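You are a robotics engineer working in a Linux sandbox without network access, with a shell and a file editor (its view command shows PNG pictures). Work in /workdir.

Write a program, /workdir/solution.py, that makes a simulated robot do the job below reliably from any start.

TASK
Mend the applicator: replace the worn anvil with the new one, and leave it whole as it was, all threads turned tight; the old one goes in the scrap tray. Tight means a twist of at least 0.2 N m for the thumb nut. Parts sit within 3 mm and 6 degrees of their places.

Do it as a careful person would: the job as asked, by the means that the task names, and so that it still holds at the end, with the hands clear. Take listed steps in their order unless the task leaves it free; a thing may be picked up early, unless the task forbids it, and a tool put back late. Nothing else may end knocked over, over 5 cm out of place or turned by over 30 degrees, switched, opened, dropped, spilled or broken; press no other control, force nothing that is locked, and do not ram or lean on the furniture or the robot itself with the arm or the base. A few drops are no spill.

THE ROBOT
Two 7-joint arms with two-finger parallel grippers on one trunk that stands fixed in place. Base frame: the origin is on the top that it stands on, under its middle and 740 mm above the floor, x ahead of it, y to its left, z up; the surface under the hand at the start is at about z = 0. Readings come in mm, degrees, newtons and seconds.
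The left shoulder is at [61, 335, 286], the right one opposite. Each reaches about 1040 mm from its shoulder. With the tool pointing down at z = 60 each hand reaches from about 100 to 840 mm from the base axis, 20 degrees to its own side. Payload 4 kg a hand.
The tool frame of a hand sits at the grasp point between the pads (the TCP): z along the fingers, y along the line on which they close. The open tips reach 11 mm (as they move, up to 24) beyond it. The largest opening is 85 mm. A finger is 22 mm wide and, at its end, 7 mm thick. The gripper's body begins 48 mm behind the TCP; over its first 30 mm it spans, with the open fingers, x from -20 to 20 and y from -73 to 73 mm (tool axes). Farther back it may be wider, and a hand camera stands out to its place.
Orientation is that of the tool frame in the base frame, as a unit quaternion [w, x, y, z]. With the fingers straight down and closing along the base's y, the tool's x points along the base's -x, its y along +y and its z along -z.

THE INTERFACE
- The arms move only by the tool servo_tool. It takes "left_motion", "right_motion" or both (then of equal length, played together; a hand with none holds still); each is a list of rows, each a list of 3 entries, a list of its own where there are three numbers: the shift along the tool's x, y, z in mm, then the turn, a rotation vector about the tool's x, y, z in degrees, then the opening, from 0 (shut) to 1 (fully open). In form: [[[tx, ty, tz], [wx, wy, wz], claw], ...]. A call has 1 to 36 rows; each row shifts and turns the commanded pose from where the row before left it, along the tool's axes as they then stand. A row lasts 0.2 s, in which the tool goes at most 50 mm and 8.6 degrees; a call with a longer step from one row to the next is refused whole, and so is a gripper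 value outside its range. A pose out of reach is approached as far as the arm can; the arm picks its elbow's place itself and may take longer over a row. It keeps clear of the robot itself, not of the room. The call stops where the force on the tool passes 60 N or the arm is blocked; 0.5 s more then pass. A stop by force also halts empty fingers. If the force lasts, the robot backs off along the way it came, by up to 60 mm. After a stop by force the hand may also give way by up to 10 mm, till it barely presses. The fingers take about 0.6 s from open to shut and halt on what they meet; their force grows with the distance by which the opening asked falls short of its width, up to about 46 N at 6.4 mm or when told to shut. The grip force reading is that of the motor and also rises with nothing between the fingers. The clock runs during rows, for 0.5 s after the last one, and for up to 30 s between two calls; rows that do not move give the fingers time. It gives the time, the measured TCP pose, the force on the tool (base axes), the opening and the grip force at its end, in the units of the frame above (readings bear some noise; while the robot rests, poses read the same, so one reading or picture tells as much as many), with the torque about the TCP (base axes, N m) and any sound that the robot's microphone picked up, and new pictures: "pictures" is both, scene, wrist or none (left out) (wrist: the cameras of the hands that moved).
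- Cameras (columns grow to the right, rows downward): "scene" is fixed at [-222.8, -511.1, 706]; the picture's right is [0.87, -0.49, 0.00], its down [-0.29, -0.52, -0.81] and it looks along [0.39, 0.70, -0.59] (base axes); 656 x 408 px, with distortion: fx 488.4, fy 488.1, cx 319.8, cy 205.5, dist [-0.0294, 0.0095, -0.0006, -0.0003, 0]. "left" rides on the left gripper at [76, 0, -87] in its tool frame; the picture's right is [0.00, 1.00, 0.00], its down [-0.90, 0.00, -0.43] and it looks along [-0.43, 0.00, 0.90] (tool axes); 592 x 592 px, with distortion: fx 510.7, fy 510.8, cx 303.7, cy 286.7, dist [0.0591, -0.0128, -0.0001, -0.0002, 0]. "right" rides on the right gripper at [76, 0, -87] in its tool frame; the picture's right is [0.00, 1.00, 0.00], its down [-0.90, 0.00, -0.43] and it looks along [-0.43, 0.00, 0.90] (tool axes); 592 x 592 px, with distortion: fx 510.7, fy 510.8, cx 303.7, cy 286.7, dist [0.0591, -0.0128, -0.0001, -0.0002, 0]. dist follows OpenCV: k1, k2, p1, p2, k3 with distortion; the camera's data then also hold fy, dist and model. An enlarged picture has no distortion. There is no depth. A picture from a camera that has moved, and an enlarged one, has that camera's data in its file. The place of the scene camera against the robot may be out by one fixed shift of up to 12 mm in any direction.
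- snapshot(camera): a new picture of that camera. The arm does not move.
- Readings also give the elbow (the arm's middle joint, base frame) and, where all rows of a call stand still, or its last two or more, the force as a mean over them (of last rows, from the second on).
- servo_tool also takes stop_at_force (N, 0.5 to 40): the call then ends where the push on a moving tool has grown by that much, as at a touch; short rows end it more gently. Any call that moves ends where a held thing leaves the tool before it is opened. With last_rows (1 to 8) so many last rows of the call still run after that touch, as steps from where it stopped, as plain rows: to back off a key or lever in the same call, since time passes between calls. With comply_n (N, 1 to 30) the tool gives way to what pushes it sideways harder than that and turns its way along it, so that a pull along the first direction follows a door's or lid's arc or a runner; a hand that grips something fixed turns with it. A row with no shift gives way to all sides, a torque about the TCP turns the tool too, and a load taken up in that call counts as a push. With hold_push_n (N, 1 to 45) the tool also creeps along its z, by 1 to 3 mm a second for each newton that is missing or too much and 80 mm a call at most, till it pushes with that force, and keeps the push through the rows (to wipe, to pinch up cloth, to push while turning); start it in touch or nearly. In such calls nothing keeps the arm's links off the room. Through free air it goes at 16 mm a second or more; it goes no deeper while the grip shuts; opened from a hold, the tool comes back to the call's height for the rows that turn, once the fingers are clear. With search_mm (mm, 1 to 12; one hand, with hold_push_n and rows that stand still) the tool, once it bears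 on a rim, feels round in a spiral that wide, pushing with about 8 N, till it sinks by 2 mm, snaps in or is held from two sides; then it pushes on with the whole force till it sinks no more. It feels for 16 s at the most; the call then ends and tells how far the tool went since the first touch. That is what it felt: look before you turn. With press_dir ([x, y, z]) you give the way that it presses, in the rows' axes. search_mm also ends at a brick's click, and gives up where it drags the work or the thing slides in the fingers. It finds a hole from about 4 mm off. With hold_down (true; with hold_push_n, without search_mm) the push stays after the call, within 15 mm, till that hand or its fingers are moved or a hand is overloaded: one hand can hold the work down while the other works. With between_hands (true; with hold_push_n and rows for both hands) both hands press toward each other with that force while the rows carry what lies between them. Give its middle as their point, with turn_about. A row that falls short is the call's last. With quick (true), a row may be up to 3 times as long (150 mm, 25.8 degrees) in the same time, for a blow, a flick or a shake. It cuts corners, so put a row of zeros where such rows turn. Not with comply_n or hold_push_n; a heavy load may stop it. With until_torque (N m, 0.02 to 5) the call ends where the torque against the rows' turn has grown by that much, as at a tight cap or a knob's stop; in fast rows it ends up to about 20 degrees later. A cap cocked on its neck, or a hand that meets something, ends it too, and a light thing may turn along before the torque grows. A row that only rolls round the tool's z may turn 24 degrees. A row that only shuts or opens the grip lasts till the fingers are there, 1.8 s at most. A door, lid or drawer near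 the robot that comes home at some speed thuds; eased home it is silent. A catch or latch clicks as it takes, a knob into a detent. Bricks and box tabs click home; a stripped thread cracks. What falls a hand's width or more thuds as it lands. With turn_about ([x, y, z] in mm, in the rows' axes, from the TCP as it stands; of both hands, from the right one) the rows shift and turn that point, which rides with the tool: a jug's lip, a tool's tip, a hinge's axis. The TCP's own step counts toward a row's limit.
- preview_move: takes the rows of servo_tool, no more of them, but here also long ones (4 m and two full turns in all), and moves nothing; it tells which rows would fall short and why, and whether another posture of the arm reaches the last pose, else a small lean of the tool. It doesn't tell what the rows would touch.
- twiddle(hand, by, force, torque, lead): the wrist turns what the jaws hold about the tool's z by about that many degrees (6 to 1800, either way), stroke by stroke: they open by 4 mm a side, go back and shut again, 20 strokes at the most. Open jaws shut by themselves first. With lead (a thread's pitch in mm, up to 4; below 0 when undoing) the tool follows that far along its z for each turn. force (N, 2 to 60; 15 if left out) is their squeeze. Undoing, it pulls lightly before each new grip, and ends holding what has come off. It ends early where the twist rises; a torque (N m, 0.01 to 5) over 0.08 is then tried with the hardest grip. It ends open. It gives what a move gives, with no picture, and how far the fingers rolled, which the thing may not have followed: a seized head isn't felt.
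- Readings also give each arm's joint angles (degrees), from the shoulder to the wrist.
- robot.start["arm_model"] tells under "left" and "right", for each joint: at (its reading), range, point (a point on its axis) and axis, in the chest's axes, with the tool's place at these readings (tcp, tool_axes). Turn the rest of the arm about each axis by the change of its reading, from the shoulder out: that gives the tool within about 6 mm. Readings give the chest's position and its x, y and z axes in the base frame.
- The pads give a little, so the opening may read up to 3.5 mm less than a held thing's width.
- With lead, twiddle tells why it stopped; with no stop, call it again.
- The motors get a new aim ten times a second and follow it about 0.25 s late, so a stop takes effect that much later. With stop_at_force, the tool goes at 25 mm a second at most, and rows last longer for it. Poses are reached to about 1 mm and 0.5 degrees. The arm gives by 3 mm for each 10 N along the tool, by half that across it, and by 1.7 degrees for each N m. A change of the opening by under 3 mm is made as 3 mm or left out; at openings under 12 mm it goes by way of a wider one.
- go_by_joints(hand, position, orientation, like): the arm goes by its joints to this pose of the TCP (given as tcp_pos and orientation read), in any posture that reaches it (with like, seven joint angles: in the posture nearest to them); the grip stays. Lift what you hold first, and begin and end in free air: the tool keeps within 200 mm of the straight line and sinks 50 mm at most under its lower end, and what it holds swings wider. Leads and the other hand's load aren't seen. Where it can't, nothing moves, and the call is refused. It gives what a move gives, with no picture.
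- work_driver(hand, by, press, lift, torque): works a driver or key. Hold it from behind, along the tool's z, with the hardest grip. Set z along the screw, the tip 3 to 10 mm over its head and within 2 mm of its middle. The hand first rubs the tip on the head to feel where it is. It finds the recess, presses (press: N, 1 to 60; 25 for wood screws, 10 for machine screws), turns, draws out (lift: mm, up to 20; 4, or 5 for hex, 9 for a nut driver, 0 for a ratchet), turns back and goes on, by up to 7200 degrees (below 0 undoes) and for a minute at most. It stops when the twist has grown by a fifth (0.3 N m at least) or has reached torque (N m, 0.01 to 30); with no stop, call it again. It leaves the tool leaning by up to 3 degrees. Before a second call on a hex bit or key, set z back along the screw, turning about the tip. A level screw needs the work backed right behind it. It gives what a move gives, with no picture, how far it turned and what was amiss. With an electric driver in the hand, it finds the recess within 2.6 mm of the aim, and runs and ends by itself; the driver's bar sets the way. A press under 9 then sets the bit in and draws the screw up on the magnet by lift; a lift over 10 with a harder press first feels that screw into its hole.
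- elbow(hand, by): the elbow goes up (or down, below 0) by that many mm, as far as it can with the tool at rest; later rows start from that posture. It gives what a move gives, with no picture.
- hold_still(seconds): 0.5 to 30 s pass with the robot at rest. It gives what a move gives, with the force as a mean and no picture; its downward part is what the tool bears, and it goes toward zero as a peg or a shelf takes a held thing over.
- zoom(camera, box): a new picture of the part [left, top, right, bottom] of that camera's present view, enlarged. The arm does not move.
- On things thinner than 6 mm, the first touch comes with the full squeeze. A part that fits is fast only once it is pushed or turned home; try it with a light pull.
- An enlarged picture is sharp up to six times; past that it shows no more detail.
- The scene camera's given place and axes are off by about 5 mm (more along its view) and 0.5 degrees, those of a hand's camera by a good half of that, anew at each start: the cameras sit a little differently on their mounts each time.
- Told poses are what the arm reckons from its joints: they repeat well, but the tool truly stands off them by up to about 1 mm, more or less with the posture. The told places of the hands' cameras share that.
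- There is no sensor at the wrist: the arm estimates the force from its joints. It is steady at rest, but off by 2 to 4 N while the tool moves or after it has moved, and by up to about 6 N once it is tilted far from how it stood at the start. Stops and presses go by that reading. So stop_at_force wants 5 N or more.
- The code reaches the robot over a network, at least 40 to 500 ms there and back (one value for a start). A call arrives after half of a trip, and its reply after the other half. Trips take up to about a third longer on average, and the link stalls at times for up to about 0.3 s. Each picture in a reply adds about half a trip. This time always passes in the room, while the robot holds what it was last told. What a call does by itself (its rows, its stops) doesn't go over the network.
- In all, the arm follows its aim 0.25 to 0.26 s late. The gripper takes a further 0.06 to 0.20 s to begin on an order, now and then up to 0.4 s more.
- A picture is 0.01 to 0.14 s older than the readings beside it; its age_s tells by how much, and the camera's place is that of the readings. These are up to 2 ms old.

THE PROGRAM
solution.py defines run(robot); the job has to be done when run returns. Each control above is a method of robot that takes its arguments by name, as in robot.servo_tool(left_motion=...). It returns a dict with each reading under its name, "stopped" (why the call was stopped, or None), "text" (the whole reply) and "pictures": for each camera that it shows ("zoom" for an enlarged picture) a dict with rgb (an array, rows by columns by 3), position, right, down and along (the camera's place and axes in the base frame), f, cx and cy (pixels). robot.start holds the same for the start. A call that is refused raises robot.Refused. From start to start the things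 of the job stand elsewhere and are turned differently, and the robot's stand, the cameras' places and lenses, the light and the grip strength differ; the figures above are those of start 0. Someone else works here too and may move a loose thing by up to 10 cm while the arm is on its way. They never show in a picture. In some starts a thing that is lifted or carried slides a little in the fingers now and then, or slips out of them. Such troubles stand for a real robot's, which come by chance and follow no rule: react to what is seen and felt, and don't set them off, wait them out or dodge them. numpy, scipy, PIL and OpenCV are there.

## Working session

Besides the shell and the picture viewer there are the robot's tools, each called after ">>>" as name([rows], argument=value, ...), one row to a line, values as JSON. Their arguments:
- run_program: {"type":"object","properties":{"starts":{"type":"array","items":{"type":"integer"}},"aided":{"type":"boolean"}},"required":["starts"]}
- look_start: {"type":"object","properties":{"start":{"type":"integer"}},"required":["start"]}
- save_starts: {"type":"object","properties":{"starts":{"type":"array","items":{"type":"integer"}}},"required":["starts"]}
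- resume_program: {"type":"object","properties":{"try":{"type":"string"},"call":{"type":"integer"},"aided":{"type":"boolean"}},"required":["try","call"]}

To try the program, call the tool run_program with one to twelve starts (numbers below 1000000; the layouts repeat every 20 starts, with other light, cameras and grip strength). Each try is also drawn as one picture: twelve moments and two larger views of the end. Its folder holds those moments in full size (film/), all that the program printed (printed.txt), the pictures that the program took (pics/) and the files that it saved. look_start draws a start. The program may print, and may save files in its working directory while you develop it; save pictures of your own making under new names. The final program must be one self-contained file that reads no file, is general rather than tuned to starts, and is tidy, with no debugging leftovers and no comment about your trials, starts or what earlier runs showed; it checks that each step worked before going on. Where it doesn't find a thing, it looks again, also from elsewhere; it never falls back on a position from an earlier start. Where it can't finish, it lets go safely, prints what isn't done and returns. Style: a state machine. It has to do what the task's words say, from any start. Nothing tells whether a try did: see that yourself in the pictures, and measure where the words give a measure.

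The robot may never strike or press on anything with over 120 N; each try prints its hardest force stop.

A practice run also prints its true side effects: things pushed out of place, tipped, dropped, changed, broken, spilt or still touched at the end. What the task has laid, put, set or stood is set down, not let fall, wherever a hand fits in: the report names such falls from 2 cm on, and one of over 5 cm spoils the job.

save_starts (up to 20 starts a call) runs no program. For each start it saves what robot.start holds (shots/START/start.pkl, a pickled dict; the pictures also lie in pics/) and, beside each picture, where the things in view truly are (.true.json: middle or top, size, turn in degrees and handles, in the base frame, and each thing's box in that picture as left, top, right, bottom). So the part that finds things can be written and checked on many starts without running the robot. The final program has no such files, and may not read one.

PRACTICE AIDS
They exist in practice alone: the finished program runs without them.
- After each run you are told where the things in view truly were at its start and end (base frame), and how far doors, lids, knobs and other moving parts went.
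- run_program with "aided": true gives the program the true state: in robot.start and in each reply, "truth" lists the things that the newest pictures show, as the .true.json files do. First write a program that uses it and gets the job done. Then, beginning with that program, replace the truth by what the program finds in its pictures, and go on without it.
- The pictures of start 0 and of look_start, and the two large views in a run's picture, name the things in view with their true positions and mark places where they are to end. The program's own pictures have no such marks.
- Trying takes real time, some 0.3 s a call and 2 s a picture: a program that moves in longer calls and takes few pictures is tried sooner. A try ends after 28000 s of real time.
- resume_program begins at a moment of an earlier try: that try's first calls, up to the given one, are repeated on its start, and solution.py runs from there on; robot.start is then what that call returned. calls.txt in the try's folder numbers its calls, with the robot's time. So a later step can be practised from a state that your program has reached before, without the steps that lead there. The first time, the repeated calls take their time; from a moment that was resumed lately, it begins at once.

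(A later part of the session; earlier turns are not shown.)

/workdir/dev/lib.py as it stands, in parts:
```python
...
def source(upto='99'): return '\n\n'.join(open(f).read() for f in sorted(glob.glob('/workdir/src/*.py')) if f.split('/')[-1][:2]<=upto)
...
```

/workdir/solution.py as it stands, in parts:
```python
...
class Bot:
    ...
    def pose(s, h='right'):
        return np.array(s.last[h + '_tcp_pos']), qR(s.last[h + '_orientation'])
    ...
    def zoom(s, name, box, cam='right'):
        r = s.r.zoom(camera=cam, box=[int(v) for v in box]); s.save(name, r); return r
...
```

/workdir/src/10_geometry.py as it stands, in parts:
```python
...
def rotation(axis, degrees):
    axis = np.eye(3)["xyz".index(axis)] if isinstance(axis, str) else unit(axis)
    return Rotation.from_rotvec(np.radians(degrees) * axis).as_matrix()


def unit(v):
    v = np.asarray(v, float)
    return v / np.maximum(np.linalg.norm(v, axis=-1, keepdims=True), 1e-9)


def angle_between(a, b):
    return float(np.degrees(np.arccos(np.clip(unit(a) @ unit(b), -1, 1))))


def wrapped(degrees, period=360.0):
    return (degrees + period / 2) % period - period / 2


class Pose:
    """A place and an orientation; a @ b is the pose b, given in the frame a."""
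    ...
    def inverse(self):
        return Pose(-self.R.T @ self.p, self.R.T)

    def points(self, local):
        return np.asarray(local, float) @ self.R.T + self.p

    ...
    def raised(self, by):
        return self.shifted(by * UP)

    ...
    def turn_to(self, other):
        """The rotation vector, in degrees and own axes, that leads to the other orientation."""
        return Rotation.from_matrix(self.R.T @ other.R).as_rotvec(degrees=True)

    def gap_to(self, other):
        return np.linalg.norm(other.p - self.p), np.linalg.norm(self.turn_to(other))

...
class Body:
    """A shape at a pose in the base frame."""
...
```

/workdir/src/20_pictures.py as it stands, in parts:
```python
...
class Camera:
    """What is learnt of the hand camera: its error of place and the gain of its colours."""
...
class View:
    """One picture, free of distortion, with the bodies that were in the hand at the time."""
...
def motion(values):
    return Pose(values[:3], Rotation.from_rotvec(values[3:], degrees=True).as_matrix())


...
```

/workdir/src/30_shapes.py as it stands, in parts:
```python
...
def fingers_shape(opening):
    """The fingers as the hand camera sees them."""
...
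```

```bash
cd /workdir && cat > src/50_arm.py <<'EOF'
# ---------------------------------------------------------------- the arm

SHOULDER = np.array([60.0, -330.0, 286.0])
DOWN = np.diag([-1.0, 1.0, -1.0])
WIDEST = 85.0


class Setback(Exception):
    """A step did not work out; the message says what was seen or felt."""


def downward(place, yaw):
    """The tool pointing down; at yaw 0 its camera is on the -x side."""
    return Pose(place, rotation("z", yaw) @ DOWN)


def heading(v):
    return float(np.degrees(np.arctan2(v[1], v[0])))


def wrist_of(pose):
    """The wrist's place, seen from the shoulder."""
    return pose.points([0, 0, -310]) - SHOULDER


def coordinates(pose):
    """Place, tilt and yaw of the tool, the yaw counted the way that the wrist can wind."""
    tilt = unit(np.cross(-UP, pose.R[:, 2])) * angle_between(-UP, pose.R[:, 2])
    level = Rotation.from_rotvec(-tilt, degrees=True).as_matrix() @ pose.R @ DOWN
    relaxed = heading(wrist_of(pose)) - 180
    return np.r_[pose.p, tilt[:2], relaxed + wrapped(heading(level[:, 0]) - relaxed)]


def glide(poses, step=45.0, turn=8.0):
    """Poses at even steps from the first of these through all the others."""
    steps = [poses[0]]
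    for a, b in itertools.pairwise(map(coordinates, poses)):
        count = 1 + int(max(np.linalg.norm((b - a)[:3]) / step, np.linalg.norm((b - a)[3:]) / turn))
        for c in np.linspace(a, b, count + 1)[1:]:
            tilt = Rotation.from_rotvec([c[3], c[4], 0], degrees=True).as_matrix()
            steps.append(Pose(c[:3], tilt @ downward(c[:3], c[5]).R))
    return steps


def rows_through(poses, opening):
    return [[a.inverse().points(b.p).tolist(), a.turn_to(b).tolist(), opening / WIDEST]
            for a, b in itertools.pairwise(poses)]


def pose_in(reading, hand="right"):
    w, x, y, z = reading[hand + "_orientation"]
    return Pose(reading[hand + "_tcp_pos"], Rotation.from_quat([x, y, z, w]).as_matrix())


class Arm:
    """The right arm with its gripper and camera. `aim` is the pose that it was last sent to."""

    def __init__(self, robot):
        self.robot, self.reading = robot, robot.start
        self.aim, self.opening = pose_in(robot.start), WIDEST
        self.camera, self.lens = Camera(), robot.start["pictures"]["right"]
        self.mounts = [self.aim.inverse() @ View(self.lens, self.camera).told]

    @property
    def mount(self):
        turns = Rotation.from_matrix([m.R for m in self.mounts])
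        return Pose(np.mean([m.p for m in self.mounts], 0), turns.mean().as_matrix())

    @property
    def width(self):
        return self.reading["right_gripper_width"]

    def reaches(self, poses):
        """Whether the arm can go through these poses from where it stands."""
        rows = rows_through(glide([self.aim, *poses], 400, 45), self.opening)
        try:
            return "every row is in reach" in self.robot.preview_move(right_motion=rows)["text"]
        except self.robot.Refused:
            return False

    def send(self, rows, **stops):
        """Plays rows; gives the reason if they were stopped."""
        for first in range(0, len(rows), 36):
            self.reading = self.robot.servo_tool(right_motion=rows[first:first + 36], **stops)
            if self.reading["stopped"]:
                self.aim = pose_in(self.reading)
                return self.reading["stopped"]
            for shift, turn, _ in rows[first:first + 36]:
                self.aim = self.aim @ motion(np.r_[shift, turn])
        distance, angle = self.aim.gap_to(pose_in(self.reading))
        if distance > 6 or angle > 4:
            self.aim = pose_in(self.reading)
            return f"the tool fell short by {distance:.0f} mm and {angle:.0f} degrees"
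        return None

    def move(self, *poses, step=45.0):
        """Goes through the poses, in what should be free air."""
        stopped = self.send(rows_through(glide([self.aim, *poses, poses[-1]], step), self.opening))
        if stopped:
            raise Setback(stopped)

    def feel(self, pose, force, step=5.0):
        """Goes slowly toward the pose; gives the reason if it stopped before."""
        rows = rows_through(glide([self.aim, pose], step), self.opening)
        return self.send(rows, stop_at_force=force)

    def grip(self, opening):
        self.opening = opening
        self.send(rows_through([self.aim, self.aim], opening))

    def look(self, point=None, half=None):
        """A picture of all that the camera sees, or of so many mm round a point."""
        size = self.lens["rgb"].shape[0] - 1
        middle, reach = np.full(2, size / 2), size / 2
        if point is not None:
            local = (self.aim @ self.mount @ self.camera.error).inverse().points(point)
            reach = np.clip(self.lens["f"] * half / local[2], size / 11, reach)
            middle = self.lens["f"] * local[:2] / local[2] + (self.lens["cx"], self.lens["cy"])
        middle = np.clip(middle, reach, size - reach)
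        part = [int(v) for v in (*(middle - reach), *(middle + reach))]
        view = View(self.robot.zoom(camera="right", box=part)["pictures"]["zoom"], self.camera)
        self.mounts.append(pose_in(self.reading).inverse() @ view.told)
        self.aim = view.told @ self.mount.inverse()
        view.near_bodies = [Body(fingers_shape(round(self.width)), self.aim)]
        return view

    def stow_other_arm(self):
        """Swings the left arm out to its own side, clear of the work."""
        start = pose_in(self.robot.start, "left")
        rise = rows_through(glide([start, start.raised(120)]), WIDEST)
        stopped = self.robot.servo_tool(left_motion=rise)["stopped"]
        x, y, z, w = Rotation.from_matrix(downward((0, 0, 0), 30).R).as_quat().tolist()
        stopped = stopped or self.robot.go_by_joints(
            hand="left", position=[60, 850, 395], orientation=[w, x, y, z],
            like=[-90, 30, 0, 50, 0, 100, -120])["stopped"]
        if stopped:
            raise Setback(f"the left arm did not get out of the way: {stopped}")
EOF
cat > dev/spy.py <<'EOF'
# ---- dev only: logging wrapper
import pickle, time
np.set_printoptions(suppress=True, precision=1, linewidth=200)
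def log(*a):
    with open('log.txt', 'a') as f: print(*a, file=f)
class Spy:
    def __init__(s, robot):
        s.r = robot; s.start = robot.start; s.Refused = robot.Refused; s.n = 0; s.truth = robot.start.get('truth', []); s.t0 = time.time()
    def __getattr__(s, name):
        def call(**kw):
            s.n += 1
            try: r = getattr(s.r, name)(**kw)
            except s.Refused as e:
                log(f'  #{s.n} {name} REFUSED {e}'); raise
            if name == 'preview_move':
                if 'every row' not in r['text']: log(f'  #{s.n} preview', r['text'][:200].replace('\n', ' '))
            elif name in ('zoom', 'snapshot'):
                s.truth = r.get('truth', []); p = dict(r['pictures'].get('zoom') or r['pictures'][kw['camera']]); rgb = p.pop('rgb')
                s.pic = s.n
                pickle.dump({'pic': p, 'jpg': cv2.imencode('.jpg', rgb[..., ::-1], [cv2.IMWRITE_JPEG_QUALITY, 97])[1], 'truth': s.truth}, open(f'v{s.n:04d}.pkl', 'wb'))
                log(f'  #{s.n} zoom', kw.get('box'))
            else:
                h = 'left' if 'left_motion' in kw or kw.get('hand') == 'left' else 'right'
                c = coordinates(pose_in(r, h)); extra = {k: v for k, v in kw.items() if 'motion' not in k and k != 'hand'}
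                log(f'  #{s.n} t{r["time"]:.0f} {name[:5]}{len(kw.get(h + "_motion", []))} {extra or ""}', c, 'F', np.array(r[h + '_wrist_force']), 'Tz %.2f' % r[h + '_wrist_torque'][2], 'w', r[h + '_gripper_width'], r[h + '_finger_force'],
                    'j', np.round(r[h + '_joint angles']).astype(int), 'e', np.round(r[h + '_elbow']).astype(int), r['stopped'] or '')
                more = [l for l in r['text'].split('\n') if not l.startswith(('stopped in', 'left_', 'right_', 'time', 'chest', 'right joints', 'left joints', 'truth'))]
                if more: log('     TEXT', ' | '.join(more)[:300])
            return r
        return call
EOF
cat > dev/e1.py <<'EOF'
def run(robot):
    robot = Spy(robot); a = Arm(robot); a.stow_other_arm()
    def go(p, yaw, tilt=(0, 0)):
        P = Pose(p, Rotation.from_rotvec([*tilt, 0], degrees=True).as_matrix() @ downward(p, yaw).R)
        if not a.reaches([P]): log('skip', p, yaw); return
        try: a.move(P)
        except Setback as e: log('SETBACK', e)
    def elbow(by=300): a.reading = robot.elbow(hand='right', by=by)
    go((230, 230, 340), 0); a.look()
    go((210, 50, 340), -90); go((200, 170, 340), -175)
    go((170, 200, 215), -90); elbow(); a.move(a.aim); a.move(a.aim, a.aim, a.aim, a.aim, a.aim)
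    go((170, 200, 150), -90); go((170, 100, 215), -90); go((170, 0, 215), -90); elbow()
    go((170, 0, 215), -180); go((170, 0, 215), -240); go((170, 0, 215), -90); go((170, 0, 215), 0); elbow()
    go((120, -30, 215), -90); elbow(); go((120, -30, 120), -90); go((100, -60, 120), -90); go((100, -60, 215), -90)
    go((120, -130, 215), -90, (30, 0)); elbow(); go((120, -130, 110), -90, (30, 0)); go((120, -130, 215), -90, (30, 0))
    go((120, -130, 215), -180, (30, 0)); go((120, -130, 110), -180, (30, 0)); go((120, -130, 215), -180, (30, 0))
    go((170, 100, 215), -90); go((20, 250, 215), -90); go((20, 200, 130), -90); go((20, 200, 215), -90)
    go((-30, 150, 215), -90); go((-30, 150, 130), -90); go((-30, 150, 215), -90); go((170, 100, 215), -90)
    go((118, 150, 215), 0); go((118, 150, 215), 0, (0, -30)); go((68, 150, 215), 0, (0, -30)); go((118, 150, 215), 0)
    go((250, -100, 215), -90); go((330, -200, 215), -90); elbow(); go((330, -200, 215), -180)
EOF
cat > dev/mk.py <<'EOF'
import sys; sys.path.insert(0,'/workdir/dev')
from lib import source
upto=sys.argv[1]; open('/workdir/solution.py','w').write(source(upto)+''.join('\n\n'+open(f'/workdir/dev/{n}.py').read() for n in sys.argv[2:]))
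import py_compile; py_compile.compile('/workdir/solution.py',cfile='/tmp/x.pyc',doraise=True)
EOF
python --version; python dev/mk.py 50 spy e1
```

```text
Python 3.13.15
```

>>> run_program(starts=[0])

```text
start 0: the program ran to its end; ended at 84 s after 74 calls; force stops 0; side effects: none; picture: runs/011_start0/film.png
truly, at the start (base frame, mm): anvil keeper middle [168.0, 200.0, 45.0], turned -90.0 degrees; terminal guide middle [168.0, 200.0, 54.0], turned -90.0 degrees; applicator ram middle [197.0, 200.0, 92.0], turned -90.0 degrees; thumb nut middle [168.0, 254.0, 68.0], turned -90.0 degrees; thumb nut middle [168.0, 146.0, 68.0], turned -90.0 degrees; worn anvil middle [168.0, 200.0, 50.0], turned -90.0 degrees; scrap tray top [170.0, -120.0, 6.0], turned -90.0 degrees; leaflet middle [485.0, 89.0, 133.0], turned -81.0 degrees; applicator frame middle [190.0, 200.0, 53.0], turned -90.0 degrees; scrap tray middle [170.0, -120.0, 20.0], turned -90.0 degrees
truly, at the end (base frame, mm): anvil keeper middle [168.0, 200.0, 45.0], turned -90.0 degrees; terminal guide middle [168.0, 200.0, 54.0], turned -90.0 degrees; applicator ram middle [197.0, 200.0, 92.0], turned -90.0 degrees; thumb nut middle [168.0, 254.0, 68.0], turned -90.0 degrees; thumb nut middle [168.0, 146.0, 68.0], turned -90.0 degrees; worn anvil middle [168.0, 200.0, 50.0], turned -90.0 degrees; scrap tray top [170.0, -120.0, 6.0], turned -90.0 degrees; scrap tray middle [170.0, -120.0, 20.0], turned -90.0 degrees; leaflet middle [485.0, 89.0, 133.0], turned -81.0 degrees
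```

```bash
cd /workdir && sed -E 's/ F \[[^]]*\] Tz [-0-9.]+ w [0-9.]+ [0-9.]+//' runs/011_start0/log.txt | cut -c1-230; sed -n 1,5p runs/011_start0/calls.txt | cut -c1-200
```

```text
  #1 t1 servo3  [423.6 485.  438.1   0.1  -0.1  -0.1] j [   7   13   41   70   -8  100 -148] e [157 325 695] 
  #2 t6 go_by0 {'position': [60, 850, 395], 'orientation': [0.0, -0.2588190451025207, 0.9659258262890682, 0.0], 'like': [-90, 30, 0, 50, 0, 100, -120]} [ 59.7 850.  394.9  -0.3  -0.1  30.1] j [ -88   30    4   50   -2  100 -119] e
  #4 t9 servo7  [229.7 230.8 340.    0.   -0.    0. ] j [ 73  41  -1  41   1  98 107] e [147 -69 604] 
  #5 zoom [0, 0, 591, 591]
  #7 t13 servo13  [209.8  49.4 340.4   0.1   0.1 -90.2] j [80 13 16 86 -4 82 25] e [  82 -235  695] 
  #9 t16 servo12  [ 200.3  169.1  339.5   -0.1   -0.1 -175. ] j [ 91  31  33  63 -16  91 -58] e [  61 -112  646] 
  #11 t19 servo12  [170.3 199.3 214.7   0.   -0.  -90. ] j [85 36 12 74 -7 71 17] e [ 89 -86 628] 
  #12 t20 elbow0 {'by': 300} [170.4 199.4 214.6   0.   -0.  -90. ] j [85 36 12 74 -7 71 17] e [ 89 -86 628] 
     TEXT right hand out of reach, approached as far as the arm can: row 1
  #13 t21 servo2  [170.4 199.5 214.6   0.   -0.  -90. ] j [85 36 12 74 -7 71 17] e [ 89 -86 628] 
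  #14 t23 servo6  [170.4 199.5 214.6   0.   -0.  -90. ] j [85 36 12 74 -7 71 17] e [ 89 -86 628] 
  #16 t25 servo3  [169.9 199.2 149.4  -0.1  -0.1 -90. ] j [85 39 12 80 -8 61 18] e [ 89 -64 610] 
  #18 t26 servo4  [169.9  99.  214.8   0.   -0.  -90. ] j [84 23 12 95 -5 62 19] e [  83 -165  672] 
  #20 t28 servo4  [169.7  -0.5 214.9   0.1  -0.1 -90. ] j [ 81  12  11 112  -3  56  22] e [  79 -247  698] 
  #21 t29 elbow0 {'by': 300} [169.7  -0.1 214.7   0.   -0.2 -90. ] j [ 81  12  11 112  -3  57  22] e [  79 -246  698] 
     TEXT right hand out of reach, approached as far as the arm can: row 1
  #23 t32 servo13  [ 169.9   -0.4  214.6    0.3    0.1 -180.2] j [ 95  12  28 113  -7  57 -63] e [  58 -240  697] 
  #25 t35 servo9  [ 170.4   -0.2  214.8    0.3    0.1 -239.9] j [ 102   13   37  113   -9   57 -120] e [  47 -235  696] 
  #27 t40 servo20  [170.3  -0.3 214.6  -0.   -0.2 -90.3] j [ 83  12  13 112  -3  56  22] e [  77 -246  698] 
  #29 t43 servo13  [170.5  -0.7 214.3   0.2  -0.1  -0.1] j [ 71  12   0 112   0  56 109] e [  93 -252  698] 
  #30 t44 elbow0 {'by': 300} [170.3  -0.7 214.4   0.1  -0.1  -0.2] j [ 71  12   0 112   0  56 108] e [  93 -252  698] 
     TEXT right hand out of reach, approached as far as the arm can: row 1
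  #32 t48 servo13  [120.  -29.6 215.5  -0.   -0.2 -90.2] j [ 83   6   5 118   0  55  12] e [  71 -283  704] 
  #33 t49 elbow0 {'by': 300} [120.1 -29.6 215.3  -0.1  -0.1 -90.2] j [ 83   6   5 118   0  55  12] e [  71 -283  704] 
     TEXT right hand out of reach, approached as far as the arm can: row 1
  #35 t50 servo4  [120.3 -30.7 119.7  -0.1  -0.1 -90.2] j [ 84  17   7 128  -3  35  15] e [  78 -205  687] 
  #37 t52 servo2  [ 99.8 -60.2 119.5  -0.   -0.2 -90.1] j [ 87  14   6 133  -2  33  11] e [  71 -227  694] 
  #39 t53 servo4  [ 99.4 -60.3 214.4  -0.   -0.2 -90.2] j [ 87   2   5 123   0  55   8] e [  66 -314  706] 
  #40 preview right hand would fall short: row 1 (row 1: joint 4 at its end (1 is at the shoulder); short by 19.0 mm and 8.0 degrees; no clear posture reaches the last pose from here; it does with the tool turned b
skip (120, -130, 215) -90
  #41 t55 elbow0 {'by': 300} [ 99.5 -60.2 214.2  -0.1  -0.1 -90.2] j [ 87   2   5 123   0  55   8] e [  66 -314  706] 
     TEXT right hand out of reach, approached as far as the arm can: row 1
  #42 preview right hand would fall short: row 1 (row 1: joint 4 at its end (1 is at the shoulder); short by 67.0 mm and 16.0 degrees; no clear posture reaches the last pose from here; it does with the tool turned 
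skip (120, -130, 110) -90
  #43 preview right hand would fall short: row 1 (row 1: joint 4 at its end (1 is at the shoulder); short by 19.0 mm and 8.0 degrees; no clear posture reaches the last pose from here; it does with the tool turned b
skip (120, -130, 215) -90
  #44 preview right hand would fall short: row 3 (row 3: joint 4 at its end (1 is at the shoulder); short by 18.0 mm and 23.0 degrees; no clear posture reaches the last pose from here; it does with the tool turned 
skip (120, -130, 215) -180
  #45 preview right hand would fall short: row 2, 3 (row 2: joint 4 at its end (1 is at the shoulder); short by 23.0 mm and 17.0 degrees; no clear posture reaches the last pose from here; it does with the tool turn
skip (120, -130, 110) -180
  #46 preview right hand would fall short: row 3 (row 3: joint 4 at its end (1 is at the shoulder); short by 18.0 mm and 23.0 degrees; no clear posture reaches the last pose from here; it does with the tool turned 
skip (120, -130, 215) -180
  #48 t57 servo5  [170.3 100.2 214.5  -0.2  -0.1 -90.2] j [82 23 10 95 -4 62 18] e [  88 -164  672] 
  #49 preview right hand would fall short: row 1 (row 1: the arm would meet the other arm; short by 90.0 mm and 0.0 degrees; no clear posture reaches the last pose from here; it does with the tool turned by [30.0, 
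skip (20, 250, 215) -90
  #50 preview right hand would fall short: row 1 (row 1: the arm would meet the other arm; short by 37.0 mm and 0.0 degrees; no clear posture reaches the last pose from here; it does with the tool turned by [11.0, 
skip (20, 200, 130) -90
  #51 preview right hand would fall short: row 1 (row 1: the arm would meet the other arm; short by 7.0 mm and 0.0 degrees; no clear posture reaches the last pose from here; it does with the tool turned by [11.0, 1
skip (20, 200, 215) -90
  #53 t60 servo6  [-30.3 150.2 214.7  -0.1  -0.2 -90.2] j [104  29   6  86  -3  66  -8] e [  15 -132  654] 
  #55 t62 servo3  [-29.4 150.4 129.3  -0.1  -0.1 -90.2] j [105  35   7  93  -5  53  -7] e [  4 -96 631] 
  #57 t63 servo3  [-29.8 149.9 215.    0.1  -0.1 -90.2] j [105  29   6  86  -3  66  -8] e [  14 -133  655] 
  #59 t65 servo6  [170.4  99.3 214.9   0.1  -0.1 -90.2] j [83 23 10 95 -5 62 19] e [  86 -165  672] 
  #61 t68 servo13  [118.3 149.7 215.2   0.   -0.2  -0. ] j [ 76  29 -12  86   6  65  92] e [ 116 -136  655] 
  #63 t70 servo5  [118.  149.6 214.9  -0.1 -30.    0. ] j [101  32  -1  89  32  69  64] e [  24 -113  644] 
  #65 t72 servo3  [ 68.6 150.  214.5   0.  -30.    0. ] j [105  33  -2  87  31  73  60] e [   5 -107  639] 
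  #67 t74 servo5  [118.2 150.3 215.4  -0.   -0.1  -0.2] j [ 75  29 -12  86   7  65  91] e [ 117 -136  655] 
  #69 t77 servo13  [ 249.4 -100.5  214.4    0.2    0.2  -90. ] j [ 59   5  10 120  -1  55  42] e [  85 -299  705] 
  #71 t79 servo4  [ 329.5 -200.7  214.2    0.1    0.1  -90. ] j [ 43   6  19 120  -2  55  68] e [  95 -306  704] 
  #72 t80 elbow0 {'by': 300} [ 329.4 -200.3  214.4    0.1    0.1  -89.8] j [ 43   5  19 120  -2  55  68] e [  95 -306  705] 
     TEXT right hand out of reach, approached as far as the arm can: row 1
  #74 t84 servo13  [ 329.4 -200.2  214.4    0.3   -0.1 -180.1] j [ 52   5  30 120  -4  55 -21] e [  91 -300  704] 
1 1.3 s servo_tool
2 6.4 s go_by_joints
3 6.5 s preview_move
4 8.8 s servo_tool
5 9.0 s zoom
```

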